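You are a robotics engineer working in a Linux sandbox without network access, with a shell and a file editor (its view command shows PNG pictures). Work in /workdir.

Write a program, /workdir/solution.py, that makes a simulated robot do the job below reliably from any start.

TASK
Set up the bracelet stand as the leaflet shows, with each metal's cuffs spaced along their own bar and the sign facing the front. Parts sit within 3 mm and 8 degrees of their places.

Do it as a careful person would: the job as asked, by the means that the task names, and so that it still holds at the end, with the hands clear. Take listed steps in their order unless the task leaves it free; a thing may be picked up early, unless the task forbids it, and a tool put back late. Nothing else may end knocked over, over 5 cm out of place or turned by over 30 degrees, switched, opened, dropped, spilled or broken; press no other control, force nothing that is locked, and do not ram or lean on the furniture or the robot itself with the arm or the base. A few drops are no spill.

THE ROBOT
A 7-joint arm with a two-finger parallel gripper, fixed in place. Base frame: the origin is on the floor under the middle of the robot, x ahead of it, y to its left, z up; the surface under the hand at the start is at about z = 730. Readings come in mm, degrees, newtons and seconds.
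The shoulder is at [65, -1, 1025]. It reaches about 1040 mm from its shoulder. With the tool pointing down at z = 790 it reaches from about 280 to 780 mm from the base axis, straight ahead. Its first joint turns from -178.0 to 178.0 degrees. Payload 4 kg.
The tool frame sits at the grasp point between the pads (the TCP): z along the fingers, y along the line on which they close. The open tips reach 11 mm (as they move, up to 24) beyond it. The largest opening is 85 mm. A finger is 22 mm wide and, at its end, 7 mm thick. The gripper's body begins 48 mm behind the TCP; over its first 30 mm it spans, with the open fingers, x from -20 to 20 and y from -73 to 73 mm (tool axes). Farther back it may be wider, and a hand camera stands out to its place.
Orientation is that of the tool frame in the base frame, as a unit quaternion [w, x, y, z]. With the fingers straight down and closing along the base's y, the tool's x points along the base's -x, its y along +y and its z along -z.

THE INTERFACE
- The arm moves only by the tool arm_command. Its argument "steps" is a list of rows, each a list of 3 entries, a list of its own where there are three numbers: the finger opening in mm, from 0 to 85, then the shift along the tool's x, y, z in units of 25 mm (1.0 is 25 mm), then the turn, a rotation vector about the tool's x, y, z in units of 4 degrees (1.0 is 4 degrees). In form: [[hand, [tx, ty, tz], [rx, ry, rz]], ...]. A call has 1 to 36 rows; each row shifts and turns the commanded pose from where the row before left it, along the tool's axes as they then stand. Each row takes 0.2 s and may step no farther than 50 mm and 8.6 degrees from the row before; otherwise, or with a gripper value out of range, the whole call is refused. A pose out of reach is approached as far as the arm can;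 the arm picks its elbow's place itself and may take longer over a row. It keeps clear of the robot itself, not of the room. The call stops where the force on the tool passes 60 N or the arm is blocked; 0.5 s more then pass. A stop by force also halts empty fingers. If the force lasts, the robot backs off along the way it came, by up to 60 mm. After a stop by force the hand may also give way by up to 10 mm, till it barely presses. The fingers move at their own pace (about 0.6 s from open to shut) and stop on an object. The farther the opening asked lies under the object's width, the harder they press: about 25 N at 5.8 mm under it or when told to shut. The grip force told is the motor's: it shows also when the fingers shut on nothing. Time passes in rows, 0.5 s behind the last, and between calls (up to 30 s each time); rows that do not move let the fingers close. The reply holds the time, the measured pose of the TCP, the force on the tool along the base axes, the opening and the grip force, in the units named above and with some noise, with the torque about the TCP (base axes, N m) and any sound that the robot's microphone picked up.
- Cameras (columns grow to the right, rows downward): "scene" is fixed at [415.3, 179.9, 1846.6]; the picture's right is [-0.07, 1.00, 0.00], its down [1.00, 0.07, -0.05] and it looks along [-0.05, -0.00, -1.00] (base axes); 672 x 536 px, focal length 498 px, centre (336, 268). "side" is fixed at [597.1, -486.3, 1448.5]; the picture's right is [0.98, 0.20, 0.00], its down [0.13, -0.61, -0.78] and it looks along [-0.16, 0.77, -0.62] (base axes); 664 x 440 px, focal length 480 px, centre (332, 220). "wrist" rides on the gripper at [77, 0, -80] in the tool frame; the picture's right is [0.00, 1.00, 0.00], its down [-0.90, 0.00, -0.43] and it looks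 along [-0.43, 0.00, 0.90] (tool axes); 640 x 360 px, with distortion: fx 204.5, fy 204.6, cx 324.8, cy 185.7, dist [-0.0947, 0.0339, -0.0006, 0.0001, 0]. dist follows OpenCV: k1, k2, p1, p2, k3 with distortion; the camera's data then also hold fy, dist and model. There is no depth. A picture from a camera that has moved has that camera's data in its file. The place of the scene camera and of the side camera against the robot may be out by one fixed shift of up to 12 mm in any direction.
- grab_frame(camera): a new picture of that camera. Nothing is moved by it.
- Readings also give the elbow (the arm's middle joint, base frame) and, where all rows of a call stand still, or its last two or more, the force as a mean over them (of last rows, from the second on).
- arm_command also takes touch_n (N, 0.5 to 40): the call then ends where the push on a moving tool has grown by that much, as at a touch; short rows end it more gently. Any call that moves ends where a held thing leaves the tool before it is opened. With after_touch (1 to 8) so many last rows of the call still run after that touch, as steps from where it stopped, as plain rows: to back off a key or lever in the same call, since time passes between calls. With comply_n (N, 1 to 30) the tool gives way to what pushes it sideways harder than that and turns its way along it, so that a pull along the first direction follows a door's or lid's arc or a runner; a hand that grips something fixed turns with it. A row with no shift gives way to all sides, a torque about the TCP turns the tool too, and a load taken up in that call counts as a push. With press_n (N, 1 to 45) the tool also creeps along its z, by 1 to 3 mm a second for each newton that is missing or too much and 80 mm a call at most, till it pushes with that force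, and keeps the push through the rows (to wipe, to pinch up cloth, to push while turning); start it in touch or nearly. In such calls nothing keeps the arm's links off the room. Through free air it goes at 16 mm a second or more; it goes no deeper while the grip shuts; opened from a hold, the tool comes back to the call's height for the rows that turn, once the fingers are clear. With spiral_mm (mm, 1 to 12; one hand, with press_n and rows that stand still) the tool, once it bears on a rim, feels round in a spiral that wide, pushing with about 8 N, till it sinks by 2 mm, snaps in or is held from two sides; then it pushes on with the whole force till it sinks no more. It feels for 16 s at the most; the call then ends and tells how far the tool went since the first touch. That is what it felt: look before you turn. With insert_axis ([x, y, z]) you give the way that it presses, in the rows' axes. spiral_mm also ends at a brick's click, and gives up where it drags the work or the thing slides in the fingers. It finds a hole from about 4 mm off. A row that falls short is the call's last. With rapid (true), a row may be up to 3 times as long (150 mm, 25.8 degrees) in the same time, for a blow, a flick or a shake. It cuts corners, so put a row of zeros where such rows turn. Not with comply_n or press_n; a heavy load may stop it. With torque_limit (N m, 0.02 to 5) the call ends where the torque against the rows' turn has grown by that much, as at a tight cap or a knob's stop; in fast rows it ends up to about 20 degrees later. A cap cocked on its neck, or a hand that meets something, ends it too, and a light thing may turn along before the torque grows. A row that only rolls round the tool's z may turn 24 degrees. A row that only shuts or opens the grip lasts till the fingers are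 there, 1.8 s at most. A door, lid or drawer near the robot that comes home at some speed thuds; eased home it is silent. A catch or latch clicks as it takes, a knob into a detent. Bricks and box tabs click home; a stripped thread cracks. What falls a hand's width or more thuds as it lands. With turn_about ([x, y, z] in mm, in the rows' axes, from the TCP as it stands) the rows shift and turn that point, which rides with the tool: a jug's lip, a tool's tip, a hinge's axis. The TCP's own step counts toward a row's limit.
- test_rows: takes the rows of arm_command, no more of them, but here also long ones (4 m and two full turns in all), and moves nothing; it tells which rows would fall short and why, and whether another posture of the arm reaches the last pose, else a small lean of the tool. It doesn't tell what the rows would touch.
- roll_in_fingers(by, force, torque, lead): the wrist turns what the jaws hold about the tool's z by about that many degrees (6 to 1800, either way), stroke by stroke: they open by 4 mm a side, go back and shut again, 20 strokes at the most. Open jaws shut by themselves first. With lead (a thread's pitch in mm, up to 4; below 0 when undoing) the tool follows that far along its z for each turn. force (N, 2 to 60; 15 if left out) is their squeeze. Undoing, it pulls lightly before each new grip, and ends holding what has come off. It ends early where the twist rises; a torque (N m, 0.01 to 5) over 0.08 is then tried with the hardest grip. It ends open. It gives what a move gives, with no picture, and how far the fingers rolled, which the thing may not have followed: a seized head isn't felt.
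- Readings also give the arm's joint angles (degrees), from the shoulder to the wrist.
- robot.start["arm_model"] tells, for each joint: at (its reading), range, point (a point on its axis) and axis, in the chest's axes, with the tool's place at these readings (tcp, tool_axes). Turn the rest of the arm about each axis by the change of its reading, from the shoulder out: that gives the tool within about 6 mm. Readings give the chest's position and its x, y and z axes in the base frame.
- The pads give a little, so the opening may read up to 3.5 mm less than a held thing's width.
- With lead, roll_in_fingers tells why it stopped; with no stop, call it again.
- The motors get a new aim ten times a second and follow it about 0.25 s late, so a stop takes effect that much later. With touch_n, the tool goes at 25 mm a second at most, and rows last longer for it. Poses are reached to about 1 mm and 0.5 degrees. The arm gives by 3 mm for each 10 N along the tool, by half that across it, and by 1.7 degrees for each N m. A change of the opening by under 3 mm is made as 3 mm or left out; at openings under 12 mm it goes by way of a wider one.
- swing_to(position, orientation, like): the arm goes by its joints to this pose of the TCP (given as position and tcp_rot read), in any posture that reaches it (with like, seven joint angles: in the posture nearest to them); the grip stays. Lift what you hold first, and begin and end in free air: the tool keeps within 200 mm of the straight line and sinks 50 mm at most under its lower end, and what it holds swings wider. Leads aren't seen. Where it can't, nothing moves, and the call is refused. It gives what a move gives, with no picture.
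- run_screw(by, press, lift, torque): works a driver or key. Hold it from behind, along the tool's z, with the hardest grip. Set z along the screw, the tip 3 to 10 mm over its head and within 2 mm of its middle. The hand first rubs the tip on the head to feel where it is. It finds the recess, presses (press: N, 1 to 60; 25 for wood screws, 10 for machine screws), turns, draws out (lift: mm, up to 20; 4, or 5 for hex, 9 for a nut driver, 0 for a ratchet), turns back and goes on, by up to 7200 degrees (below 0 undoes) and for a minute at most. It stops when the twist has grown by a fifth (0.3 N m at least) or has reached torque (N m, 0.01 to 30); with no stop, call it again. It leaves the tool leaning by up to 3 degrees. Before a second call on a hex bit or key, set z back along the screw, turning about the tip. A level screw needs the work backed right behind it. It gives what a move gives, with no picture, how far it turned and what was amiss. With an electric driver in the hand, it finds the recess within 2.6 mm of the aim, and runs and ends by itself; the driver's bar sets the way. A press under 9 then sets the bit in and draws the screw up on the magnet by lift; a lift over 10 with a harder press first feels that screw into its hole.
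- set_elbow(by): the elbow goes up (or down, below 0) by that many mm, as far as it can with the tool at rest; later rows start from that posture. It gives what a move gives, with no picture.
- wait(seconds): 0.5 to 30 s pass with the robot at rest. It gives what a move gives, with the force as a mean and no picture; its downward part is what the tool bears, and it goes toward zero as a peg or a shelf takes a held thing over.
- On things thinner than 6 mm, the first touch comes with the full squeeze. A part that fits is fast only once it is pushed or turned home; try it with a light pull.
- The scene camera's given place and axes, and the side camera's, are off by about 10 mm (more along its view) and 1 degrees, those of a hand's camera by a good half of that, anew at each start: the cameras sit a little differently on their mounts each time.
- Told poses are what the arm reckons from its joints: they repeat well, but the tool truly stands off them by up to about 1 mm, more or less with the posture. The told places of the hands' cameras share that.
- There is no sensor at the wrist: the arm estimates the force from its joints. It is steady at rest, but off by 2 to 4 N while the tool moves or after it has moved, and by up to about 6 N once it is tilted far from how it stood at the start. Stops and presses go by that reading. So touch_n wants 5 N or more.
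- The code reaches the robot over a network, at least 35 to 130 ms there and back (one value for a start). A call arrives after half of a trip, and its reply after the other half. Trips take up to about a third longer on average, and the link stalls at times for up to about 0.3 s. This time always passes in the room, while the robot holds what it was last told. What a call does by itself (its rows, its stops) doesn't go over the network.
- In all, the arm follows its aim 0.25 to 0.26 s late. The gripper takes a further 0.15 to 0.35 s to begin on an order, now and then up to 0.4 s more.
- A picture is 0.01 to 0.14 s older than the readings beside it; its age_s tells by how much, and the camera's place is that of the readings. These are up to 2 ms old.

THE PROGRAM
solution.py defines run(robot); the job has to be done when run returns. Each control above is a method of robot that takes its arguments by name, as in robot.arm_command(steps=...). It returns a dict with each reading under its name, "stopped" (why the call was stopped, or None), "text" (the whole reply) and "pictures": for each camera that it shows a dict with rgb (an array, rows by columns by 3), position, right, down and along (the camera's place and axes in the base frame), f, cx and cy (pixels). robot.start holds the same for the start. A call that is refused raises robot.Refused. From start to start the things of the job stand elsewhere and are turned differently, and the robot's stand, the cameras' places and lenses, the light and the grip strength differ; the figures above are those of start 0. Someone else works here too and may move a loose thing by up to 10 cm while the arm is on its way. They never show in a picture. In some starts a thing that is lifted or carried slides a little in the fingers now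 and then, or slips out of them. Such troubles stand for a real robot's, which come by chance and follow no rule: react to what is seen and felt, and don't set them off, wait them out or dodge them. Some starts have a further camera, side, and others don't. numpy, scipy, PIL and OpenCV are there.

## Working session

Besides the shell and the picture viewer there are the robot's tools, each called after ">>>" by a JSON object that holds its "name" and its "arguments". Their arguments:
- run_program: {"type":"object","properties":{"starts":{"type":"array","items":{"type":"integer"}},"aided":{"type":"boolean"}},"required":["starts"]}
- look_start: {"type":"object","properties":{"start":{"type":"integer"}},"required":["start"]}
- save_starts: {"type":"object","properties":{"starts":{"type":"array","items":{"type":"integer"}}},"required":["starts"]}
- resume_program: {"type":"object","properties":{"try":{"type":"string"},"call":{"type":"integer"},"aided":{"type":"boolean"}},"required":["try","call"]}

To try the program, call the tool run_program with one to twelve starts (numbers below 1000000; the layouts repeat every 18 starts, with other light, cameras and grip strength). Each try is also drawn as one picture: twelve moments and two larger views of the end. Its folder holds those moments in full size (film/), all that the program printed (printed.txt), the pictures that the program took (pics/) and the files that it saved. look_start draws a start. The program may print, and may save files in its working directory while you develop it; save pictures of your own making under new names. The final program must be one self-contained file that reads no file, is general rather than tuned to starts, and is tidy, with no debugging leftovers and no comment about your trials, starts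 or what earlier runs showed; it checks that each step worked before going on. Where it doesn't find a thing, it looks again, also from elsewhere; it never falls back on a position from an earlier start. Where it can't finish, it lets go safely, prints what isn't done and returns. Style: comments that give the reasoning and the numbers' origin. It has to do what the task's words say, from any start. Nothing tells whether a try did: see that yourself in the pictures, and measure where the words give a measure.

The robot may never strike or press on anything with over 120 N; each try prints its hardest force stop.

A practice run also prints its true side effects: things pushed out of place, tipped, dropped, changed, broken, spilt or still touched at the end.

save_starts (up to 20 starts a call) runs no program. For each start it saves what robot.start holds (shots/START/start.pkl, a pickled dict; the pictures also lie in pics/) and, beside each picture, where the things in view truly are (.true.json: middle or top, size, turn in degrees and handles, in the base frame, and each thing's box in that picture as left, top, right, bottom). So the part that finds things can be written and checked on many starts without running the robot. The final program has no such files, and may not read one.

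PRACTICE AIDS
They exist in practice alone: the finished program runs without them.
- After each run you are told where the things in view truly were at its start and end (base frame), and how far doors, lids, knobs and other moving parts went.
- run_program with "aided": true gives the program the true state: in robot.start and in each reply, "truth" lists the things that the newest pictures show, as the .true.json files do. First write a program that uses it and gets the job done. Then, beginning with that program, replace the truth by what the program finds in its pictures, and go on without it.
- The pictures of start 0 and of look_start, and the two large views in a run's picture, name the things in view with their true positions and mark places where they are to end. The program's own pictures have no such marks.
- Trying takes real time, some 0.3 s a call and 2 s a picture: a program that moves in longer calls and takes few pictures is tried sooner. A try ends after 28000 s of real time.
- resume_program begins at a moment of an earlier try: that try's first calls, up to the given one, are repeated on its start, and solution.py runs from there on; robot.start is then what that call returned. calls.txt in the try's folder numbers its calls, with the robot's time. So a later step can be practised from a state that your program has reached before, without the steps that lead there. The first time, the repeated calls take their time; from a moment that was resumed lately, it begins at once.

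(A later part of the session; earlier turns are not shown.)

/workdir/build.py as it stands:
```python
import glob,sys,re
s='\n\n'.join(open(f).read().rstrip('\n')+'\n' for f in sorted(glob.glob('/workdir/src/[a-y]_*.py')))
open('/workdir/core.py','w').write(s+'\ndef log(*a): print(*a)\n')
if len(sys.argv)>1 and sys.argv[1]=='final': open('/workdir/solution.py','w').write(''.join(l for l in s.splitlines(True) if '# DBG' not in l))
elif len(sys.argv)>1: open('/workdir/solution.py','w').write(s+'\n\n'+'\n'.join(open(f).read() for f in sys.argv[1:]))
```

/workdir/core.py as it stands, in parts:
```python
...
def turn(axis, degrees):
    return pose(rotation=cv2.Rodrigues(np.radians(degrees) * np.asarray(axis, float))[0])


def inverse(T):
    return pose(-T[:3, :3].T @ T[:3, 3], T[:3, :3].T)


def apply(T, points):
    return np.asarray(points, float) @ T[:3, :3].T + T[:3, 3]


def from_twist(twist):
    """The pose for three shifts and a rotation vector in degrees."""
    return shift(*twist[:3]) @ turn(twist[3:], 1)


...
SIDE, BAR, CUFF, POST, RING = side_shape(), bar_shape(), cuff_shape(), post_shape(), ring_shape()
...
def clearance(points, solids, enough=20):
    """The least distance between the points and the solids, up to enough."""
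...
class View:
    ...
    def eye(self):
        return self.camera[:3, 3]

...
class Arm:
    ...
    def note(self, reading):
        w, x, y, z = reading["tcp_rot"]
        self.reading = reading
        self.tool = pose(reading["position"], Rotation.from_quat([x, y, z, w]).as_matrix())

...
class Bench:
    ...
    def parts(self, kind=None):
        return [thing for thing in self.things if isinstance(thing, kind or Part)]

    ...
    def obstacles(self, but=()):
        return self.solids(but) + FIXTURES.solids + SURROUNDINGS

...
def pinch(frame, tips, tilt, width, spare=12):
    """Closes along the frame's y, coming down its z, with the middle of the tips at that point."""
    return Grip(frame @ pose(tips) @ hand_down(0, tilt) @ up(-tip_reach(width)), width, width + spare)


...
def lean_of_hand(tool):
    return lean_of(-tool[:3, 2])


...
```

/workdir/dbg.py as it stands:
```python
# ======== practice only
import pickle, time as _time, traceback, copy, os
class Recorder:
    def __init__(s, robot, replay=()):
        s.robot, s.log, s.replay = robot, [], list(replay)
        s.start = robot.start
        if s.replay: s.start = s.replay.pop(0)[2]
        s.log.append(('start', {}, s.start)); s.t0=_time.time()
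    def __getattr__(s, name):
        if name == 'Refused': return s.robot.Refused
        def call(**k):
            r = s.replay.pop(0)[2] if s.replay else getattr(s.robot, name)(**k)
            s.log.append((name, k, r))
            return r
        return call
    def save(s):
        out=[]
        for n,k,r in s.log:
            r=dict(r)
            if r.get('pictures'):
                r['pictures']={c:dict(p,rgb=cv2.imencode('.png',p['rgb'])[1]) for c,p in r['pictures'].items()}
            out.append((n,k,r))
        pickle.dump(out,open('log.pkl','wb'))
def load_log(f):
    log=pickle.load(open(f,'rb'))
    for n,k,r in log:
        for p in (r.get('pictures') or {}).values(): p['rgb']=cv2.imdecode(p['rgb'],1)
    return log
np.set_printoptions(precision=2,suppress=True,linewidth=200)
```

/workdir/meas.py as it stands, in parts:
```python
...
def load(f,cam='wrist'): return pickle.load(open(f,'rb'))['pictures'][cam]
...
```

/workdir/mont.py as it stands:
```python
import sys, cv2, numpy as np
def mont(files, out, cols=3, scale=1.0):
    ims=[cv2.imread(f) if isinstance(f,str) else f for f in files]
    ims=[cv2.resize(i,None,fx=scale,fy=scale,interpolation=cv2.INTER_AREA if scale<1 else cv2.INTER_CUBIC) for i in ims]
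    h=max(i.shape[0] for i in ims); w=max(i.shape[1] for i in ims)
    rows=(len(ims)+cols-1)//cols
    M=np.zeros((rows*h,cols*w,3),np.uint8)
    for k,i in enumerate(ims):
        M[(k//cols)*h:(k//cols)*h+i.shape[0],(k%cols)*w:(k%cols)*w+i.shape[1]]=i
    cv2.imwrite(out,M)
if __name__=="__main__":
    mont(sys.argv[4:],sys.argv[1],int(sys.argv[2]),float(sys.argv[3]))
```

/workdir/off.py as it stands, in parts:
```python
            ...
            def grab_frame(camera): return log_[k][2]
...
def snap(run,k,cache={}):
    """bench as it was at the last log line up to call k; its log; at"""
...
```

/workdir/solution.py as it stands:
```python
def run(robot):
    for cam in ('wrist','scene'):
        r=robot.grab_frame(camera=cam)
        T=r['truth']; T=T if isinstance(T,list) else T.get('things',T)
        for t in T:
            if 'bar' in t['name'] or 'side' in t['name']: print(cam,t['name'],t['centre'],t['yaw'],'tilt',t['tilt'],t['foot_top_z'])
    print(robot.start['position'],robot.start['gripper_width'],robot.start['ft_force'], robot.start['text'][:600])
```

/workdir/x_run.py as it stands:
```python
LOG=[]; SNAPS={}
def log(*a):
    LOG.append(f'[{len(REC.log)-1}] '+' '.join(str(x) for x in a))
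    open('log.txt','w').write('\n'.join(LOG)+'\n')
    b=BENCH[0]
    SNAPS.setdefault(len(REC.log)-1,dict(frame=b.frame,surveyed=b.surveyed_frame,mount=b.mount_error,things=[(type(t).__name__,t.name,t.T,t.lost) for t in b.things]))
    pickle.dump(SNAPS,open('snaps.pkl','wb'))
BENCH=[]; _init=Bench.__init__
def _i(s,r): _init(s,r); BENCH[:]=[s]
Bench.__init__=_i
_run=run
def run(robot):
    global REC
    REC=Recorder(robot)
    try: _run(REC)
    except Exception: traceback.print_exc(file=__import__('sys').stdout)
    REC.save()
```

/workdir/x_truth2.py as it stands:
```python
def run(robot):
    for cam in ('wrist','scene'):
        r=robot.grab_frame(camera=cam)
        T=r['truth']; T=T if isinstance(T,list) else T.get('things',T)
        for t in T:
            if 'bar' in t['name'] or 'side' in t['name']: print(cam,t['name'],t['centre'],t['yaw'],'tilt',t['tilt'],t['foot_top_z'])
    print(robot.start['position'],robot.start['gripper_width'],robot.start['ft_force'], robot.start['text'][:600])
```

```bash
cd /workdir && cat > x_high.py <<'E'
def run(robot):
    from scipy.spatial.transform import Rotation as R
    import numpy as np
    def show(tag,r):
        r2=robot.grab_frame(camera='wrist')
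        T=r2['truth']; T=T if isinstance(T,list) else T.get('things',T)
        print(tag,r['position'],r['gripper_width'],[(t['name'][-4:],t['centre'],t['tilt']) for t in T if 'bar' in t['name'] and t['centre'][2]>860])
    r=robot.arm_command(steps=[[0,[0,0,-1.2],[0,0,0]]]*4); show('up',r)
    w,x,y,z=r['tcp_rot']; Q=R.from_quat([x,y,z,w])
    d=np.array([433-456.7,-118-184.2,13])/15
    rows=[]
    for k in range(15):
        rows.append([0,(Q.inv().apply(d)/25).tolist(),[0,0,1.5]]); Q=Q*R.from_rotvec([0,0,np.radians(6)])
    r=robot.arm_command(steps=rows); show('across',r)
    r=robot.wait(seconds=5); show('wait',r)
E
cp x_high.py solution.py; python3 - <<'E'
import json,glob
for s in ('168','171'):
    fs=sorted(glob.glob(f'/workdir/runs/047_start{s}/pics/*_wrist.json'))[-8:-4]
    for f in fs: print(f[-30:], json.load(open(f))['position'])
E
```

```text
7_start168/pics/198_wrist.json [532.6, 184.6, 902.8]
7_start168/pics/202_wrist.json [533.5, 186.1, 847.8]
7_start168/pics/204_wrist.json [533.7, 186.4, 903.0]
7_start168/pics/209_wrist.json [437.2, -196.7, 1021.1]
7_start171/pics/192_wrist.json [354.3, 612.4, 902.2]
7_start171/pics/196_wrist.json [351.8, 614.7, 846.8]
7_start171/pics/198_wrist.json [352.0, 615.7, 903.2]
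7_start171/pics/202_wrist.json [552.6, 272.7, 1019.9]
```

>>> {"name": "resume_program", "arguments": {"try": "047_start168", "call": 175, "aided": true}}

```text
start 168: the program ran to its end; ended at 382 s after 6 calls; force stops 0; side effects: display bar0 is still touched; picture: runs/049_start168/film.png
truly, at the start (base frame, mm): stepped side middle [441.0, 284.0, 811.0], turned -90.0 degrees; stepped side middle [441.0, 236.0, 811.0], turned -90.0 degrees; velvet bar middle [431.0, 184.0, 751.0], turned 0.0 degrees; velvet bar middle [431.0, 129.0, 751.0], turned 0.0 degrees; velvet bar middle [431.0, 74.0, 751.0], turned 0.0 degrees; copper cuff middle [401.0, -428.0, 776.0], turned -90.0 degrees; copper cuff middle [301.0, -380.0, 776.0], turned -90.0 degrees; copper cuff middle [501.0, -476.0, 776.0], turned -90.0 degrees; brass cuff middle [301.0, -476.0, 776.0], turned -90.0 degrees; brass cuff middle [401.0, -380.0, 776.0], turned -90.0 degrees; brass cuff middle [501.0, -428.0, 776.0], turned -90.0 degrees; aluminium cuff middle [501.0, -380.0, 776.0], turned -90.0 degrees; aluminium cuff middle [401.0, -476.0, 776.0], turned -90.0 degrees; aluminium cuff middle [301.0, -428.0, 776.0], turned -90.0 degrees; shop sign middle [269.0, 144.0, 760.0], turned -90.0 degrees; ring post middle [532.0, -329.0, 776.0], turned 55.0 degrees
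truly, at the end (base frame, mm): stepped side middle [372.0, 7.0, 816.0], turned -90.0 degrees; stepped side middle [372.0, -193.0, 816.0], turned -90.0 degrees; velvet bar middle [434.0, -90.0, 1041.0], turned -90.0 degrees; velvet bar middle [372.0, -93.0, 848.0], turned -90.0 degrees; velvet bar middle [310.0, -93.0, 818.0], turned -90.0 degrees; copper cuff middle [401.0, -428.0, 776.0], turned -90.0 degrees; copper cuff middle [301.0, -380.0, 776.0], turned -90.0 degrees; copper cuff middle [501.0, -476.0, 776.0], turned -90.0 degrees; brass cuff middle [301.0, -476.0, 776.0], turned -90.0 degrees; brass cuff middle [401.0, -380.0, 776.0], turned -90.0 degrees; brass cuff middle [501.0, -428.0, 776.0], turned -90.0 degrees; aluminium cuff middle [501.0, -380.0, 776.0], turned -90.0 degrees; aluminium cuff middle [401.0, -476.0, 776.0], turned -90.0 degrees; aluminium cuff middle [301.0, -428.0, 776.0], turned -90.0 degrees; shop sign middle [269.0, 144.0, 760.0], turned -90.0 degrees; ring post middle [532.0, -329.0, 776.0], turned 55.0 degrees
up [456.7, 186.9, 1046.6] 24.0 [(' bar', [431.0, 187.0, 1030.0], 0)]
across [434.1, -115.6, 1059.9] 24.0 [(' bar', [434.0, -90.0, 1042.0], 4)]
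wait [434.5, -114.8, 1059.6] 24.0 [(' bar', [434.0, -90.0, 1041.0], 4)]
```

```bash
cd /workdir && cat off.py; cat t72.py; grep -n "plan bar\|bar at\|seat" runs/046_start150/log.txt | head -12 | cut -c1-150; grep -h "slid" runs/04[1-6]*/log.txt runs/03*/log.txt | cut -c1-100 | head -60
```

```text
from core import *
exec(open('/workdir/dbg.py').read())
from mont import mont
import glob,time,sys
def kit():
    sides=[Side('s',shift(*p,-4.5)) for p in SIDE_HOLDERS]
    bars=[Bar('b',shift(u,60,-6)@turn(Z,90)) for u in (-167,-222,-277)]
    cuffs=[Cuff('c',shift(u,v,17)) for v in RACK_V for u in RACK_PLACES]
    return sides+bars+cuffs+[Sign('sign',shift(*SIGN_HOLDER,-18)),Thing('leaflet',LEAFLET,shift(50,230,TABLE_Z))]
def surveyed(i):
    f=sorted(glob.glob(f'/workdir/runs/0[01][90]_start{i}/log.pkl'))[-1]
    log=load_log(f)
    class R: start=log[0][2]
    b=Bench(R); b.things=kit(); pics=[r['pictures']['wrist'] for n,k,r in log if n=='grab_frame']
    b.frame=b.surveyed_frame=find_mat(pics[:1]); b.calibrate(pics)
    return b,pics
def overlay(view,items,solids=(),sc=2,crop=None):
    im=cv2.resize(view.picture['rgb'][...,::-1],None,fx=sc,fy=sc,interpolation=cv2.INTER_CUBIC); allp=[]
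    for shape,T in items:
        rows=view.outline(shape,T); rows=rows[view.unhidden(rows[:,:3],list(solids)+[s.moved(T) for s in shape.solids])]
        for x,y in (view.project(rows[:,:3])[0]+0.5)*sc-0.5:
            im[int(round(y)),int(round(x))]=(255,0,255)
    if crop is not None:
        c=((view.project(np.array(crop[0],float)[None])[0][0]+0.5)*sc).astype(int); h=crop[1]*sc
        im=cv2.getRectSubPix(im,(2*h,2*h),(float(c[0]),float(c[1])))
    return im
def restore(run):
    """bench with frame and mount of a run, and its log"""
    log_=load_log(f'/workdir/runs/{run}/log.pkl')
    class R: start=log_[0][2]
    src=open(f'/workdir/runs/{run}/solution.py').read()
    if 'def resumed' in src:
        ns=dict(globals()); i=src.index('def resumed'); exec(src[i:src.index('    return b',i)+13],ns)
        R.wait=lambda seconds:log_[1][2]; b=ns['resumed'](R)
    else: b=Bench(R); b.things=kit()
    l=[x for x in open(f'/workdir/runs/{run}/log.txt') if 'survey' in x][0].split('[')
    F,M=[from_twist(np.array([float(x) for x in s.split(']')[0].split()])) for s in l[2:4]]
    b.frame=b.surveyed_frame=F; b.mount_error=M
    def at(k):
        for n,a,r in log_[:k+1][::-1]:
            if 'gripper_width' in r: b.arm.note(r); break
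        class Rb:
            def grab_frame(camera): return log_[k][2]
        b.robot=Rb
        return b.look()
    return b,log_,at
def resurvey(run):
    """bench as after the kit's refit in the survey of that run, its log, at, and the survey's views"""
    b,lg,at=restore(run)
    k=int([x for x in open(f'/workdir/runs/{run}/log.txt') if 'survey' in x][0][1:].split(']')[0])
    views=[b.view(r['pictures']['wrist']) for n,a,r in lg[:k+1] if n=='grab_frame' and 'wrist' in r['pictures']]
    find_leaflet(b,b.things[-1],views)
    for p in b.things[:-1]: p.T=refit(b,p,nearest(views,p.T[:3,3],4),p.T,p.play)[0]
    return b,lg,at,views
def looks(lg,at,a,z): return [at(k) for k in range(a,z+1) if lg[k][0]=='grab_frame']
def snap(run,k,cache={}):
    """bench as it was at the last log line up to call k; its log; at"""
    if run not in cache: cache.clear(); cache[run]=restore(run),pickle.load(open(f'/workdir/runs/{run}/snaps.pkl','rb'))
    (b,lg,at),S=cache[run]; s=S[max(j for j in S if j<=k)]
    b.frame,b.surveyed_frame,b.mount_error=s['frame'],s['surveyed'],s['mount']; b.things=[]
    for c,n,T,lost in s['things']:
        t=Thing(n,LEAFLET,T) if c=='Thing' else globals()[c](n,T); t.lost=lost; b.things.append(t)
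    for n,a,r in lg[:k+1][::-1]:
        if 'gripper_width' in r: b.arm.note(r); break
    return b,lg,at
import pickle,sys,numpy as np
from core import *
np.set_printoptions(precision=1,suppress=True,linewidth=200)
run=sys.argv[1]; a,z=int(sys.argv[2]),int(sys.argv[3])
lg=pickle.load(open(f'runs/{run}/log.pkl','rb')); S=pickle.load(open(f'runs/{run}/snaps.pkl','rb')); F=inverse(S[min(S)]['surveyed'])
for k in range(a,min(z+1,len(lg))):
    n,kw,r=lg[k]
    if 'position' in r: print(k,n[:5],len(kw.get('steps',[])),kw['steps'][0][0] if 'steps' in kw else '',kw.get('touch_n',''),r['clock'],apply(F,r['position']),'w',r['gripper_width'],r['gripper_force'],r['ft_force'],np.round(r['joint angles']).astype(int),(r['stopped'] or '')[:70],[l[:80] for l in r['text'].split('\n') if 'sound' in l or 'heard' in l])
    else: print(k,n)
15:[69]   seat 0 False [ 0.34 -0.51  0.84] [-1.0, 1.1, -0.4] [-38.6, 20.3, -2.8, 124.5, -10.7, 27.2, 45.1]
23:[95]   seat 0 False [0.52 0.26 1.67] [-0.9, 1.6, 4.0] [-7.7, 19.8, -10.7, 124.3, 6.0, 36.5, -7.2]
25:[108] plan bar 4.8 24 1 [  0. -62.  61.   0.   0.   0.]
26:[112] bar at [-167.16   60.15   -6.05   -2.4    -1.98   89.9 ] moved [-0.13  0.43  0.23  0.22  0.17 -0.03] 0.94
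31:[124]   seat 0 False [-0.02  0.15 -0.79] [-1.2, -0.7, 3.4] [-29.5, 17.8, 3.4, 135.2, -6.7, 24.4, -51.4]
33:[135] plan bar 4.7 24 1 [ 0.  0. 91.  0.  0.  0.]
34:[140] bar at [-222.13   60.48   -6.14   -0.41   -0.15   89.92] moved [ 0.13  0.02  0.24 -1.13  0.05 -0.09] 0.94
41:[152]   seat 0 False [-0.14 -0.08  0.58] [-0.9, -0.4, 2.2] [-21.5, 19.6, -1.6, 121.8, 1.8, 39.5, -71.5]
43:[163] plan bar 4.7 24 1 [  0.  62. 121.   0.   0.   0.]
44:[167] bar at [-277.12   60.41   -6.54   -0.34    0.03   89.97] moved [ 0.19 -0.3   0.38 -1.18  0.17 -0.02] 0.92
50:[178]   seat 0 False [0.34 0.65 1.41] [-0.9, 0.0, 3.1] [-4.8, 23.0, 18.3, 109.2, -10.5, 50.5, -61.5]
59:[201]   seat 0 False [-0.26  0.63  1.74] [-1.3, 1.1, 4.6] [-16.3, 21.5, -13.1, 115.6, 6.7, 46.5, -0.7]
[169]   slid [-0.06  0.07  1.25 -0.01 -0.53 -0.06]
[289]   slid [0.07 0.34 2.32 0.01 1.21 0.28]
[113]   slid [-0.17  0.   -2.73 -0.01  2.34 -0.11]
[166]   slid [ 0.23 -0.01 -2.16 -0.03  5.75 -0.2 ]
[172]   slid [-0.19 -0.05 -0.47 -0.04 -4.41 -0.38]
[197]   slid [ 0.03 -0.02 -1.1  -0.01  0.92 -0.05]
[100]   slid [-0.29 -0.02  5.02  0.03  0.05  0.18]
[227]   slid [ 0.03  0.24  3.96 -0.06 -6.34  0.29]
[229]   slid [-0.01  0.25  5.21  0.01 -4.11  0.23]
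[234]   slid [ 0.84  0.28 -3.78 -0.02 -3.23  0.29]
[402]   slid [0.02 0.4  2.07 0.06 0.23 0.29]
[556]   slid [ 0.03  0.22  2.09 -0.03  0.44  0.29]
[670]   slid [ 0.05  0.01  2.2  -0.01 -0.06 -0.  ]
[172]   slid [-0.1   0.15  1.66 -0.05 -0.25 -0.01]
[295]   slid [ 0.18  0.07  2.06  0.09  3.6  -0.05]
[355]   slid [ 0.62 -0.03  5.47 -0.02  7.51 -0.04]
[389]   slid [-0.54 -0.04 -2.67 -0.01 -1.55  0.  ]
[496]   slid [ 0.12 -0.09 -0.09 -0.    2.07 -0.02]
[557]   slid [ 0.1  -0.04 -0.23  0.05  1.81 -0.08]
[624]   slid [ 0.    0.4  -2.5  -0.17 -0.01  0.  ]
[117]   slid [ 0.06 -0.01 -0.28  0.01  1.1  -0.14]
[101]   slid [-2.14  0.19 12.76 -0.01 -0.26  0.12]
[120]   slid [-0.07  0.07  1.22 -0.06 -3.22  0.17]
[341]   slid [-0.53 -0.06  1.27 -0.   -1.66  0.04]
[418]   slid [-0.22 -0.01  1.94 -0.02 -0.24  0.02]
[438]   slid [ 0.02  0.05  0.48 -0.01 -2.67 -0.03]
[459]   slid [ 0.28  0.47  1.5  -0.29  0.95 -0.16]
[534]   slid [-4.55  0.79  0.4  -0.19  0.78 -0.25]
[553]   slid [ 0.16  0.03 -0.27  0.09  2.82  0.04]
[717]   slid [-1.41  0.04 -1.45 -0.01 -2.11  0.04]
[735]   slid [-0.1   0.09  0.68  0.01 -2.13  0.06]
[804]   slid [ 0.39 -0.17 -1.33 -0.04  1.57 -0.03]
[110]   slid [-0.15  0.02 -1.43 -0.03  4.63  0.03]
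[162]   slid [-0.04  0.01  0.75 -0.    0.69 -0.16]
[411]   slid [ 0.04  0.16  1.85 -0.04  1.55  0.25]
[9]   slid [-0.8   0.    1.72 -0.   -3.92 -0.  ]
[55]   slid [ 2.37  0.27  2.26 -0.18 -4.42 -0.09]
[60]   slid [-0.07  0.09  5.   -0.04 -4.3  -0.05]
[60]   slid [-0.3  -0.16 -0.69  0.06  1.45 -0.05]
[187]   slid [-0.07  0.1  -2.53  0.02 -1.92 -0.05]
[445]   slid [-0.13  0.01  0.48 -0.    1.67 -0.01]
[540]   slid [ 0.21  0.17  2.51 -0.06  3.11  0.12]
[751]   slid [ 1.57  0.07  1.47 -0.04 -2.26 -0.01]
[756]   slid [ 1.56  0.    1.55 -0.   -2.14 -0.01]
[779]   slid [-1.65  0.02  1.83 -0.04  0.69  0.06]
[125]   slid [-1.42  0.04 -3.3   0.    2.55 -0.03]
[155]   slid [ 0.46 -0.04  3.51  0.01 -0.72  0.01]
[157]   slid [ 0.76 -0.12  4.56 -0.02 -0.04  0.06]
[159]   slid [-0.1  -0.09 -3.15 -0.03 -4.76  0.09]
[162]   slid [ 0.59  0.12 -5.47  0.01  1.29  0.18]
[381]   slid [ 0.07 -0.07  0.5  -0.01  2.7  -0.06]
[146]   slid [ 0.03 -0.07 -1.54  0.01  1.67 -0.11]
[150]   slid [-0.01 -0.04  1.28  0.04 -2.11 -0.14]
[173]   slid [ 0.06  0.   -1.02 -0.    1.44 -0.09]
[196]   slid [ 0.03 -0.02  0.51 -0.06  3.08  0.08]
[601]   slid [-0.34 -0.   -1.21  0.03  1.32 -0.01]
[606]   slid [ 0.3   0.05  0.96  0.05 -1.25  0.09]
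[667]   slid [-1.66 -0.69  4.16  0.39  2.2  -0.06]
[732]   slid [-2.84 -0.19  5.01  0.1  -1.49 -0.12]
[849]   slid [-3.14  0.44  4.95  0.26 -3.5  -0.06]
```

```bash
cd /workdir && python3 build.py dbg.py x_run.py >/dev/null; python3 t72.py 046_start150 167 178; cat > t90.py <<'E'
from off import *
run='046_start150'
b,lg,at=snap(run,172)
for k in range(172,177):
    n,kw,r=lg[k]
    if n!='arm_command' or len(kw['steps'])<10: continue
    for j in range(k-1,0,-1):
        if 'gripper_width' in lg[j][2]: b.arm.note(lg[j][2]); break
    T=b.tool; bar=[p for p in b.parts(Bar)][2]
    obs=b.obstacles([bar]); inh=inverse(pinch(np.eye(4),(25,0,-6),0,24).T)
    for o,t,rv in kw['steps']:
        T=T@from_twist(np.r_[np.multiply(t,25),np.multiply(rv,4)])
        print(T[:3,3],round(lean_of_hand(T),1),[round(clearance(apply(T@turn(Y,s)@inh,BAR.edges[:,:3]),obs,60),1) for s in (0,4,8,-4)])
    open('rows.txt','w').write(repr(kw['steps']))
E
python3 t90.py
```

```text
167 grab_frame
168 arm_c 5 38.0 8 350.5 [-277.7   84.2   18.7] w 38.0 0.2 [-0.9, 0.6, 0.6] [ 22  40  -5 107   8  34 -33]  []
169 arm_c 2 38.0 8 351.4 [-276.2   84.6   10.9] w 38.0 0.2 [-0.6, -0.4, 0.8] [ 22  41  -5 107   8  33 -33]  []
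170 arm_c 1 0.0  352.6 [-276.2   84.6   10.8] w 24.0 38.7 [-0.5, -0.3, 0.9] [ 22  41  -5 107   8  33 -33]  []
171 grab_frame
172 arm_c 5 0.0 7 355.6 [-277.9   85.3   66.2] w 24.0 38.9 [-0.8, 0.5, 0.3] [ 21  35  -6 105   7  41 -32]  []
173 grab_frame
174 arm_c 6 0.0  357.7 [-277.1   85.3  170.2] w 24.0 39.0 [-0.8, -0.2, -0.6] [ 20  25  -8  98   5  58 -30]  []
175 arm_c 15 0.0  361.2 [ 24.7  63.5 182. ] w 24.0 39.0 [0.4, 1.2, 0.0] [ -4  19  19 105  -8  58 -63]  []
176 grab_frame
177 arm_c 3 0.0 8 362.9 [ 24.3  61.8 157.3] w 24.0 38.7 [0.5, 0.2, -0.2] [ -4  22  19 107  -9  54 -62]  []
178 arm_c 7 0.0 8 364.9 [ 24.6  63.1 139.2] w 24.0 38.6 [-0.9, 0.0, 3.1] [ -5  23  18 109 -10  50 -62]  []
[-269.95   88.46  171.09] 0.9 [60, 60, 60, 60]
[-253.86   92.76  171.83] 0.8 [60, 60, 60, 60]
[-229.37   97.93  172.83] 0.7 [60, 60, 60, 60]
[-204.84  101.63  173.81] 0.7 [60, 60, 60, 60]
[-180.34  103.88  174.77] 0.7 [60, 60, 60, 60]
[-155.97  104.64  175.71] 0.8 [np.float64(47.4), np.float64(47.8), np.float64(48.2), np.float64(46.9)]
[-131.81  103.97  176.63] 0.9 [np.float64(30.6), np.float64(30.9), np.float64(30.9), np.float64(30.4)]
[-107.94  101.92  177.53] 0.9 [np.float64(20.2), np.float64(19.5), np.float64(18.8), np.float64(20.4)]
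[-84.44  98.52 178.41] 1.1 [np.float64(17.7), np.float64(16.1), np.float64(14.0), np.float64(19.0)]
[-61.4   93.77 179.27] 1.2 [np.float64(19.0), np.float64(15.7), np.float64(12.1), np.float64(21.5)]
[-38.89  87.71 180.11] 1.3 [np.float64(20.7), np.float64(16.4), np.float64(11.5), np.float64(24.5)]
[-16.98  80.42 180.93] 1.5 [np.float64(22.2), np.float64(15.9), np.float64(9.2), np.float64(27.8)]
[  4.27  71.95 181.73] 1.6 [np.float64(23.5), np.float64(15.9), np.float64(8.2), np.float64(20.3)]
[ 18.04  65.66 182.25] 1.7 [np.float64(22.1), np.float64(16.5), np.float64(8.6), np.float64(19.2)]
[ 24.81  62.35 182.51] 1.7 [np.float64(21.1), np.float64(17.3), np.float64(10.7), np.float64(17.3)]
```

```bash
cd /workdir && cat > mkpart.py <<'E'
import sys
open('solution.py','w').write('ROWS='+open('rows.txt').read()+f'''
def run(robot):
    def show(tag,r):
        r2=robot.grab_frame(camera='wrist')
        T=r2['truth']; T=T if isinstance(T,list) else T.get('things',T)
        print(tag,r['clock'],r['position'],r['gripper_width'],r['ft_force'],[(t['name'][-4:],t['centre'],t['tilt']) for t in T if 'bar' in t['name'] or 'side' in t['name']])
    r=robot.arm_command(steps=ROWS[:{sys.argv[1]}]); show('part',r)
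    r=robot.wait(seconds=1); show('wait',r)
''')
E
python3 mkpart.py 9
```

```text
(no output)
```

>>> {"name": "resume_program", "arguments": {"try": "047_start168", "call": 175, "aided": true}}

```text
start 168: the program ran to its end; ended at 375 s after 4 calls; force stops 0; side effects: display bar0 is still touched; picture: runs/050_start168/film.png
truly, at the start (base frame, mm): stepped side middle [441.0, 284.0, 811.0], turned -90.0 degrees; stepped side middle [441.0, 236.0, 811.0], turned -90.0 degrees; velvet bar middle [431.0, 184.0, 751.0], turned 0.0 degrees; velvet bar middle [431.0, 129.0, 751.0], turned 0.0 degrees; velvet bar middle [431.0, 74.0, 751.0], turned 0.0 degrees; copper cuff middle [401.0, -428.0, 776.0], turned -90.0 degrees; copper cuff middle [301.0, -380.0, 776.0], turned -90.0 degrees; copper cuff middle [501.0, -476.0, 776.0], turned -90.0 degrees; brass cuff middle [301.0, -476.0, 776.0], turned -90.0 degrees; brass cuff middle [401.0, -380.0, 776.0], turned -90.0 degrees; brass cuff middle [501.0, -428.0, 776.0], turned -90.0 degrees; aluminium cuff middle [501.0, -380.0, 776.0], turned -90.0 degrees; aluminium cuff middle [401.0, -476.0, 776.0], turned -90.0 degrees; aluminium cuff middle [301.0, -428.0, 776.0], turned -90.0 degrees; shop sign middle [269.0, 144.0, 760.0], turned -90.0 degrees; ring post middle [532.0, -329.0, 776.0], turned 55.0 degrees
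truly, at the end (base frame, mm): stepped side middle [372.0, 7.0, 816.0], turned -90.0 degrees; stepped side middle [372.0, -193.0, 816.0], turned -90.0 degrees; velvet bar middle [455.0, 12.0, 919.0], turned -55.0 degrees; velvet bar middle [372.0, -93.0, 848.0], turned -90.0 degrees; velvet bar middle [310.0, -93.0, 818.0], turned -90.0 degrees; copper cuff middle [401.0, -428.0, 776.0], turned -90.0 degrees; copper cuff middle [301.0, -380.0, 776.0], turned -90.0 degrees; copper cuff middle [501.0, -476.0, 776.0], turned -90.0 degrees; brass cuff middle [301.0, -476.0, 776.0], turned -90.0 degrees; brass cuff middle [401.0, -380.0, 776.0], turned -90.0 degrees; brass cuff middle [501.0, -428.0, 776.0], turned -90.0 degrees; aluminium cuff middle [501.0, -380.0, 776.0], turned -90.0 degrees; aluminium cuff middle [401.0, -476.0, 776.0], turned -90.0 degrees; aluminium cuff middle [301.0, -428.0, 776.0], turned -90.0 degrees; shop sign middle [269.0, 144.0, 760.0], turned -90.0 degrees; ring post middle [532.0, -329.0, 776.0], turned 55.0 degrees
part 373.3 [469.9, -9.4, 935.7] 24.0 [-2.5, 0.2, -2.0] [('side', [372.0, 7.0, 816.0], 0), ('side', [372.0, -193.0, 816.0], 0), (' bar', [455.0, 12.0, 919.0], 1), (' bar', [372.0, -93.0, 848.0], 0), (' bar', [310.0, -93.0, 818.0], 0)]
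wait 374.9 [470.2, -8.6, 935.8] 24.0 [-2.2, 0.5, -1.6] [('side', [372.0, 7.0, 816.0], 0), ('side', [372.0, -193.0, 816.0], 0), (' bar', [455.0, 12.0, 919.0], 1), (' bar', [372.0, -93.0, 848.0], 0), (' bar', [310.0, -93.0, 818.0], 0)]
```

```bash
cd /workdir && python3 mkpart.py 15
```

```text
(no output)
```

>>> {"name": "resume_program", "arguments": {"try": "047_start168", "call": 175, "aided": true}}

```text
start 168: the program ran to its end; ended at 376 s after 4 calls; force stops 0; side effects: display bar0 is still touched; picture: runs/051_start168/film.png
truly, at the start (base frame, mm): stepped side middle [441.0, 284.0, 811.0], turned -90.0 degrees; stepped side middle [441.0, 236.0, 811.0], turned -90.0 degrees; velvet bar middle [431.0, 184.0, 751.0], turned 0.0 degrees; velvet bar middle [431.0, 129.0, 751.0], turned 0.0 degrees; velvet bar middle [431.0, 74.0, 751.0], turned 0.0 degrees; copper cuff middle [401.0, -428.0, 776.0], turned -90.0 degrees; copper cuff middle [301.0, -380.0, 776.0], turned -90.0 degrees; copper cuff middle [501.0, -476.0, 776.0], turned -90.0 degrees; brass cuff middle [301.0, -476.0, 776.0], turned -90.0 degrees; brass cuff middle [401.0, -380.0, 776.0], turned -90.0 degrees; brass cuff middle [501.0, -428.0, 776.0], turned -90.0 degrees; aluminium cuff middle [501.0, -380.0, 776.0], turned -90.0 degrees; aluminium cuff middle [401.0, -476.0, 776.0], turned -90.0 degrees; aluminium cuff middle [301.0, -428.0, 776.0], turned -90.0 degrees; shop sign middle [269.0, 144.0, 760.0], turned -90.0 degrees; ring post middle [532.0, -329.0, 776.0], turned 55.0 degrees
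truly, at the end (base frame, mm): stepped side middle [372.0, 7.0, 816.0], turned -90.0 degrees; stepped side middle [372.0, -193.0, 816.0], turned -90.0 degrees; velvet bar middle [434.0, -92.0, 924.0], turned -89.0 degrees; velvet bar middle [372.0, -93.0, 848.0], turned -90.0 degrees; velvet bar middle [310.0, -93.0, 818.0], turned -90.0 degrees; copper cuff middle [401.0, -428.0, 776.0], turned -90.0 degrees; copper cuff middle [301.0, -380.0, 776.0], turned -90.0 degrees; copper cuff middle [501.0, -476.0, 776.0], turned -90.0 degrees; brass cuff middle [301.0, -476.0, 776.0], turned -90.0 degrees; brass cuff middle [401.0, -380.0, 776.0], turned -90.0 degrees; brass cuff middle [501.0, -428.0, 776.0], turned -90.0 degrees; aluminium cuff middle [501.0, -380.0, 776.0], turned -90.0 degrees; aluminium cuff middle [401.0, -476.0, 776.0], turned -90.0 degrees; aluminium cuff middle [301.0, -428.0, 776.0], turned -90.0 degrees; shop sign middle [269.0, 144.0, 760.0], turned -90.0 degrees; ring post middle [532.0, -329.0, 776.0], turned 55.0 degrees
part 374.5 [434.5, -118.6, 941.0] 24.0 [-1.5, 0.6, -0.7] [('side', [372.0, 7.0, 816.0], 0), ('side', [372.0, -193.0, 816.0], 0), (' bar', [434.0, -93.0, 924.0], 2), (' bar', [372.0, -93.0, 848.0], 0), (' bar', [310.0, -93.0, 818.0], 0)]
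wait 376.1 [434.6, -118.1, 940.8] 24.0 [-1.6, 0.7, -1.1] [('side', [372.0, 7.0, 816.0], 0), ('side', [372.0, -193.0, 816.0], 0), (' bar', [434.0, -92.0, 924.0], 2), (' bar', [372.0, -93.0, 848.0], 0), (' bar', [310.0, -93.0, 818.0], 0)]
```

```bash
cd /workdir && cp x_truth2.py solution.py
```

```text
(no output)
```

>>> {"name": "resume_program", "arguments": {"try": "047_start168", "call": 176, "aided": true}}

```text
start 168: the program ran to its end; ended at 375 s after 2 calls; force stops 0; side effects: display bar0 is still touched; picture: runs/052_start168/film.png
truly, at the start (base frame, mm): stepped side middle [441.0, 284.0, 811.0], turned -90.0 degrees; stepped side middle [441.0, 236.0, 811.0], turned -90.0 degrees; velvet bar middle [431.0, 184.0, 751.0], turned 0.0 degrees; velvet bar middle [431.0, 129.0, 751.0], turned 0.0 degrees; velvet bar middle [431.0, 74.0, 751.0], turned 0.0 degrees; copper cuff middle [401.0, -428.0, 776.0], turned -90.0 degrees; copper cuff middle [301.0, -380.0, 776.0], turned -90.0 degrees; copper cuff middle [501.0, -476.0, 776.0], turned -90.0 degrees; brass cuff middle [301.0, -476.0, 776.0], turned -90.0 degrees; brass cuff middle [401.0, -380.0, 776.0], turned -90.0 degrees; brass cuff middle [501.0, -428.0, 776.0], turned -90.0 degrees; aluminium cuff middle [501.0, -380.0, 776.0], turned -90.0 degrees; aluminium cuff middle [401.0, -476.0, 776.0], turned -90.0 degrees; aluminium cuff middle [301.0, -428.0, 776.0], turned -90.0 degrees; shop sign middle [269.0, 144.0, 760.0], turned -90.0 degrees; ring post middle [532.0, -329.0, 776.0], turned 55.0 degrees
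truly, at the end (base frame, mm): stepped side middle [372.0, 7.0, 816.0], turned -90.0 degrees; stepped side middle [372.0, -193.0, 816.0], turned -90.0 degrees; velvet bar middle [434.0, -93.0, 924.0], turned -90.0 degrees; velvet bar middle [372.0, -93.0, 848.0], turned -90.0 degrees; velvet bar middle [310.0, -93.0, 818.0], turned -90.0 degrees; copper cuff middle [401.0, -428.0, 776.0], turned -90.0 degrees; copper cuff middle [301.0, -380.0, 776.0], turned -90.0 degrees; copper cuff middle [501.0, -476.0, 776.0], turned -90.0 degrees; brass cuff middle [301.0, -476.0, 776.0], turned -90.0 degrees; brass cuff middle [401.0, -380.0, 776.0], turned -90.0 degrees; brass cuff middle [501.0, -428.0, 776.0], turned -90.0 degrees; aluminium cuff middle [501.0, -380.0, 776.0], turned -90.0 degrees; aluminium cuff middle [401.0, -476.0, 776.0], turned -90.0 degrees; aluminium cuff middle [301.0, -428.0, 776.0], turned -90.0 degrees; shop sign middle [269.0, 144.0, 760.0], turned -90.0 degrees; ring post middle [532.0, -329.0, 776.0], turned 55.0 degrees
wrist stepped side [372.0, 7.0, 816.0] -90.0 tilt 0 [744.0, 888.0]
wrist stepped side [372.0, -193.0, 816.0] -90.0 tilt 0 [744.0, 888.0]
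wrist velvet bar [434.0, -93.0, 923.0] -90.0 tilt 1 [911.0, 935.0]
wrist velvet bar [372.0, -93.0, 848.0] -90.0 tilt 0 [836.0, 860.0]
wrist velvet bar [310.0, -93.0, 818.0] -90.0 tilt 0 [806.0, 830.0]
scene stepped side [372.0, 7.0, 816.0] -90.0 tilt 0 [744.0, 888.0]
scene stepped side [372.0, -193.0, 816.0] -90.0 tilt 0 [744.0, 888.0]
scene velvet bar [434.0, -93.0, 923.0] -90.0 tilt 1 [911.0, 936.0]
scene velvet bar [372.0, -93.0, 848.0] -90.0 tilt 0 [836.0, 860.0]
scene velvet bar [310.0, -93.0, 818.0] -90.0 tilt 0 [806.0, 830.0]
[434.5, -118.8, 939.8] 24.0 [-1.3, 0.7, -0.9] clock: 374.5
position: [434.5, -118.8, 939.8]
tcp_rot: [0.014, 0.708, -0.706, -0.013]
ft_force: [-1.3, 0.7, -0.9]
moment: [-0.02, -0.11, -0.12]
gripper_width: 24.0
gripper_force: 43.8
joint angles: [-18.7, 19.7, -2.0, 103.5, 1.6, 58.9, -73.9]
elbow: [192.0, -50.0, 1421.2]
joints allow a turn about the tool's z of: [170.0, -320.0]
chest position: [0.0, -0.0, 1024.8]
chest axes: [[1.0, 0.0, 0.0], [0.0, 1.0, 0.0], [0.0, 0.0, 1.0]]
```

>>> {"name": "resume_program", "arguments": {"try": "047_start168", "call": 177, "aided": true}}

```text
start 168: the program ran to its end; ended at 375 s after 2 calls; force stops 0; side effects: display bar0 is still touched; picture: runs/053_start168/film.png
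truly, at the start (base frame, mm): stepped side middle [441.0, 284.0, 811.0], turned -90.0 degrees; stepped side middle [441.0, 236.0, 811.0], turned -90.0 degrees; velvet bar middle [431.0, 184.0, 751.0], turned 0.0 degrees; velvet bar middle [431.0, 129.0, 751.0], turned 0.0 degrees; velvet bar middle [431.0, 74.0, 751.0], turned 0.0 degrees; copper cuff middle [401.0, -428.0, 776.0], turned -90.0 degrees; copper cuff middle [301.0, -380.0, 776.0], turned -90.0 degrees; copper cuff middle [501.0, -476.0, 776.0], turned -90.0 degrees; brass cuff middle [301.0, -476.0, 776.0], turned -90.0 degrees; brass cuff middle [401.0, -380.0, 776.0], turned -90.0 degrees; brass cuff middle [501.0, -428.0, 776.0], turned -90.0 degrees; aluminium cuff middle [501.0, -380.0, 776.0], turned -90.0 degrees; aluminium cuff middle [401.0, -476.0, 776.0], turned -90.0 degrees; aluminium cuff middle [301.0, -428.0, 776.0], turned -90.0 degrees; shop sign middle [269.0, 144.0, 760.0], turned -90.0 degrees; ring post middle [532.0, -329.0, 776.0], turned 55.0 degrees
truly, at the end (base frame, mm): stepped side middle [372.0, 7.0, 816.0], turned -90.0 degrees; stepped side middle [372.0, -193.0, 816.0], turned -90.0 degrees; velvet bar middle [430.0, -93.0, 922.0], turned -89.0 degrees; velvet bar middle [372.0, -93.0, 848.0], turned -90.0 degrees; velvet bar middle [310.0, -93.0, 818.0], turned -90.0 degrees; copper cuff middle [401.0, -428.0, 776.0], turned -90.0 degrees; copper cuff middle [301.0, -380.0, 776.0], turned -90.0 degrees; copper cuff middle [501.0, -476.0, 776.0], turned -90.0 degrees; brass cuff middle [301.0, -476.0, 776.0], turned -90.0 degrees; brass cuff middle [401.0, -380.0, 776.0], turned -90.0 degrees; brass cuff middle [501.0, -428.0, 776.0], turned -90.0 degrees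; aluminium cuff middle [501.0, -380.0, 776.0], turned -90.0 degrees; aluminium cuff middle [401.0, -476.0, 776.0], turned -90.0 degrees; aluminium cuff middle [301.0, -428.0, 776.0], turned -90.0 degrees; shop sign middle [269.0, 144.0, 760.0], turned -90.0 degrees; ring post middle [532.0, -329.0, 776.0], turned 55.0 degrees
wrist stepped side [372.0, 7.0, 816.0] -90.0 tilt 0 [744.0, 888.0]
wrist stepped side [372.0, -193.0, 816.0] -90.0 tilt 0 [744.0, 888.0]
wrist velvet bar [430.0, -94.0, 922.0] -89.0 tilt 3 [909.0, 936.0]
wrist velvet bar [372.0, -93.0, 848.0] -90.0 tilt 0 [836.0, 860.0]
wrist velvet bar [310.0, -93.0, 818.0] -90.0 tilt 0 [806.0, 830.0]
scene stepped side [372.0, 7.0, 816.0] -90.0 tilt 0 [744.0, 888.0]
scene stepped side [372.0, -193.0, 816.0] -90.0 tilt 0 [744.0, 888.0]
scene velvet bar [430.0, -94.0, 922.0] -89.0 tilt 3 [909.0, 936.0]
scene velvet bar [372.0, -93.0, 848.0] -90.0 tilt 0 [836.0, 860.0]
scene velvet bar [310.0, -93.0, 818.0] -90.0 tilt 0 [806.0, 830.0]
[431.0, -118.9, 939.5] 24.0 [-0.5, 0.3, -0.7] clock: 375.3
position: [431.0, -118.9, 939.5]
tcp_rot: [0.028, 0.712, -0.702, -0.021]
ft_force: [-0.5, 0.3, -0.7]
moment: [0.0, 0.05, -0.15]
gripper_width: 24.0
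gripper_force: 43.8
joint angles: [-18.0, 20.3, -1.8, 102.7, 2.7, 60.6, -74.3]
elbow: [197.0, -50.0, 1420.2]
joints allow a turn about the tool's z of: [110.0, -320.0]
chest position: [0.0, -0.0, 1024.8]
chest axes: [[1.0, 0.0, 0.0], [0.0, 1.0, 0.0], [0.0, 0.0, 1.0]]
```

```bash
cd /workdir && for f in runs/047_start168/pics/209_wrist.json runs/052_start168/pics/*wrist.json runs/053_start168/pics/*wrist.json; do echo $f; python3 -c "
import json,sys; d=json.load(open('$f')); print(d['position'],d['right'],d['along'])"; done | tail -12; ls runs/053_start168 runs/053_start168/pics | head -30; cat runs/047_start165/printed.txt; grep -l "resumed" runs/0[34]*/solution.py | head -20; cd runs/047_start168/film; python3 /workdir/mont.py /workdir/v_a.png 2 1.3 10_375s.png ../pics/209_wrist.png
```

```text
runs/047_start168/pics/209_wrist.json
[437.2, -196.7, 1021.1] [-0.999, -0.0019, 0.0453] [-0.042, 0.4143, -0.9092]
runs/052_start168/pics/209_wrist.json
[438.1, -196.5, 1019.4] [-0.9993, -0.0055, 0.0377] [-0.0364, 0.4277, -0.9032]
runs/053_start168/pics/210_wrist.json
[437.8, -196.0, 1019.4] [-0.9976, -0.0154, 0.0677] [-0.0678, 0.4199, -0.905]
runs/053_start168:
calls.txt
film
film.png
pics
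printed.txt
solution.py

runs/053_start168/pics:
210_wrist.json
210_wrist.png
211_scene.json
211_scene.png
Trouble: the bar slipped out of the fingers.
Trouble: the brass cuff has shifted in the fingers.
Trouble: the brass cuff slipped out of the fingers.
The stand is set up.
runs/030_start111/solution.py
runs/033_start116/solution.py
runs/034_start116/solution.py
runs/035_start116/solution.py
runs/036_start116/solution.py
runs/038_start126/solution.py
runs/042_start147/solution.py
runs/043_start147/solution.py
runs/044_start147/solution.py
runs/045_start147/solution.py
```

View /workdir/v_a.png

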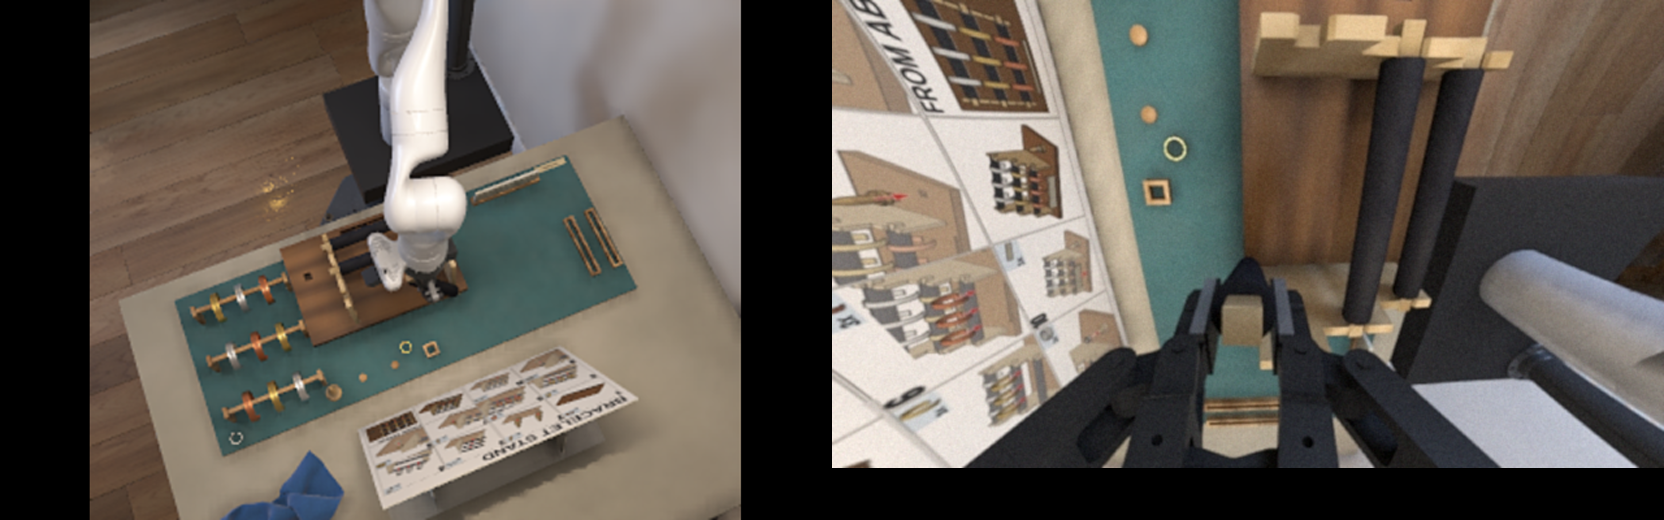

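```bash
cd /workdir && cat ed.py; cat build.py; cat x_drop.py | head -60; grep -n "is_slot\|way_in\|settled(\|explain(\|is_on_bar\|empty_places\|step.places\|\.places" src/*.py | cut -c1-160
```

```text
def sub(p,*pairs):
    p='/workdir/src/'+p; s=open(p).read()
    for a,b in pairs:
        if isinstance(a,tuple):
            i=s.index(a[0]); j=s.index(a[1],i) if a[1] else len(s); s=s[:i]+b+s[j:]
        else:
            assert a in s,(p,a); s=s.replace(a,b)
    open(p,'w').write(s)
import glob,sys,re
s='\n\n'.join(open(f).read().rstrip('\n')+'\n' for f in sorted(glob.glob('/workdir/src/[a-y]_*.py')))
open('/workdir/core.py','w').write(s+'\ndef log(*a): print(*a)\n')
if len(sys.argv)>1 and sys.argv[1]=='final': open('/workdir/solution.py','w').write(''.join(l for l in s.splitlines(True) if '# DBG' not in l))
elif len(sys.argv)>1: open('/workdir/solution.py','w').write(s+'\n\n'+'\n'.join(open(f).read() for f in sys.argv[1:]))
# practice only: lets chosen parts fall
ODDS=dict(Side=0.0,Bar=0.0,Cuff=0.35,Post=0.3,Ring=0.2,Sign=0.4); LATE=0.8; TOSS=0
_move,_fetch=Bench.move,fetch
class D: rng=None; plan=None; done=set()
def fetch(bench,part,move):
    if D.rng is None: D.rng=np.random.default_rng(int(bench.robot.start['pictures']['wrist']['rgb'].sum())+SEED)
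    D.plan=None
    if id(part) not in D.done and D.rng.random()<ODDS[type(part).__name__]:
        D.plan=['z',D.rng.uniform(25,180),0] if D.rng.random()>LATE else ['s',D.rng.uniform(300,650),0]
        if D.plan[0]=='z' and D.rng.random()<TOSS: D.plan=['t',50,0]
    D.done.add(id(part)); _fetch(bench,part,move)
def move(self,path,step,touch=None):
    if self.held and D.plan:
        fine=along_path([self.tool]+list(path),3); last=self.tool
        for k,T in enumerate(fine):
            D.plan[2]+=apart(last,T)[0]; last=T
            if D.plan[2]>D.plan[1]:
                plan,D.plan=D.plan,None
                _move(self,fine[:k+1],step,touch)
                if plan[0]=='t':
                    p=self.held; s=D.rng.choice([-1,1])
                    if isinstance(p,Bar): G=shift(-D.rng.uniform(22,30)*(1 if self.tool[0,3]>-250 else -1),0,-20)@self.tool
                    elif isinstance(p,Sign): G=shift(0,D.rng.uniform(20,50),0)@self.tool@turn(X,s*20)
                    else: G=self.tool@turn(heading(D.rng.uniform(0,360)),35)
                    _move(self,[G],12)
                log('DROP',self.held.name,plan[0],round(plan[1]),(self.tool@self.in_hand)[:3,3])
                self.arm.set_fingers(min(self.grip.width+(5 if plan[0]!='t' else 16),85)); self.arm.send([self.arm.tool]*2); self.arm.opening=0.
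                return _move(self,[up(0.5)@self.tool]*4,step)
    return _move(self,path,step,touch)
Bench.move=move
SEED=1
src/c_vision.py:86:    def explain(self, solids, plain=()):
src/f_parts.py:79:    way_in(place, attempt): its poses from over a place to where it is let go.
src/f_parts.py:108:    def is_slot(self, place):
src/f_parts.py:136:    def way_in(self, place, attempt):
src/f_parts.py:137:        if not self.is_slot(place):
src/f_parts.py:157:    def way_in(self, place, attempt):
src/f_parts.py:175:    def is_on_bar(self):
src/f_parts.py:204:    def way_in(self, place, attempt):
src/f_parts.py:228:    def way_in(self, place, attempt):
src/f_parts.py:229:        if not self.is_slot(place):
src/f_parts.py:253:    def way_in(self, place, attempt):
src/f_parts.py:278:    def way_in(self, place, attempt):
src/f_parts.py:279:        if not self.is_slot(place):
src/g_survey.py:63:        view.explain(bench.solids([leaflet]))
src/g_survey.py:91:def settled(part, T):
src/g_survey.py:112:        view.explain(bench.solids([part, *plain]) + FIXTURES.solids[2:], plain)
src/g_survey.py:148:        T = settled(part, max(fits, key=lambda spun: likeness(shape, spun, views, others)))
src/g_survey.py:298:            view.explain([])
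src/g_survey.py:322:        view.explain([], [thing for thing in bench.things if thing.shape in (SIDE, BAR)])
src/h_plan.py:68:                way = [T @ grip.T for T in self.part.way_in(end, 0)]
src/i_job.py:124:        way = part.way_in(place, attempt)
src/i_job.py:301:def empty_places(step):
src/i_job.py:302:    return [place for place in step.places if not any(part.is_at(place) for part in step.parts)]
src/i_job.py:307:    place = empty_places(step)[0]
src/i_job.py:308:    spare = [part for part in step.parts if not any(part.is_at(other) for other in step.places)]
src/i_job.py:325:                if cuff.is_on_bar() and cuff.gauged is not cuff.T:
src/i_job.py:327:            undone = [k for k, step in enumerate(steps) if empty_places(step)]
src/i_job.py:331:            if tries[undone[0]] > 10 + 5 * len(steps[undone[0]].places):
src/i_job.py:367:    missing = [step.parts[0].name for step in steps for _ in empty_places(step)] if steps else ["all parts"]
```

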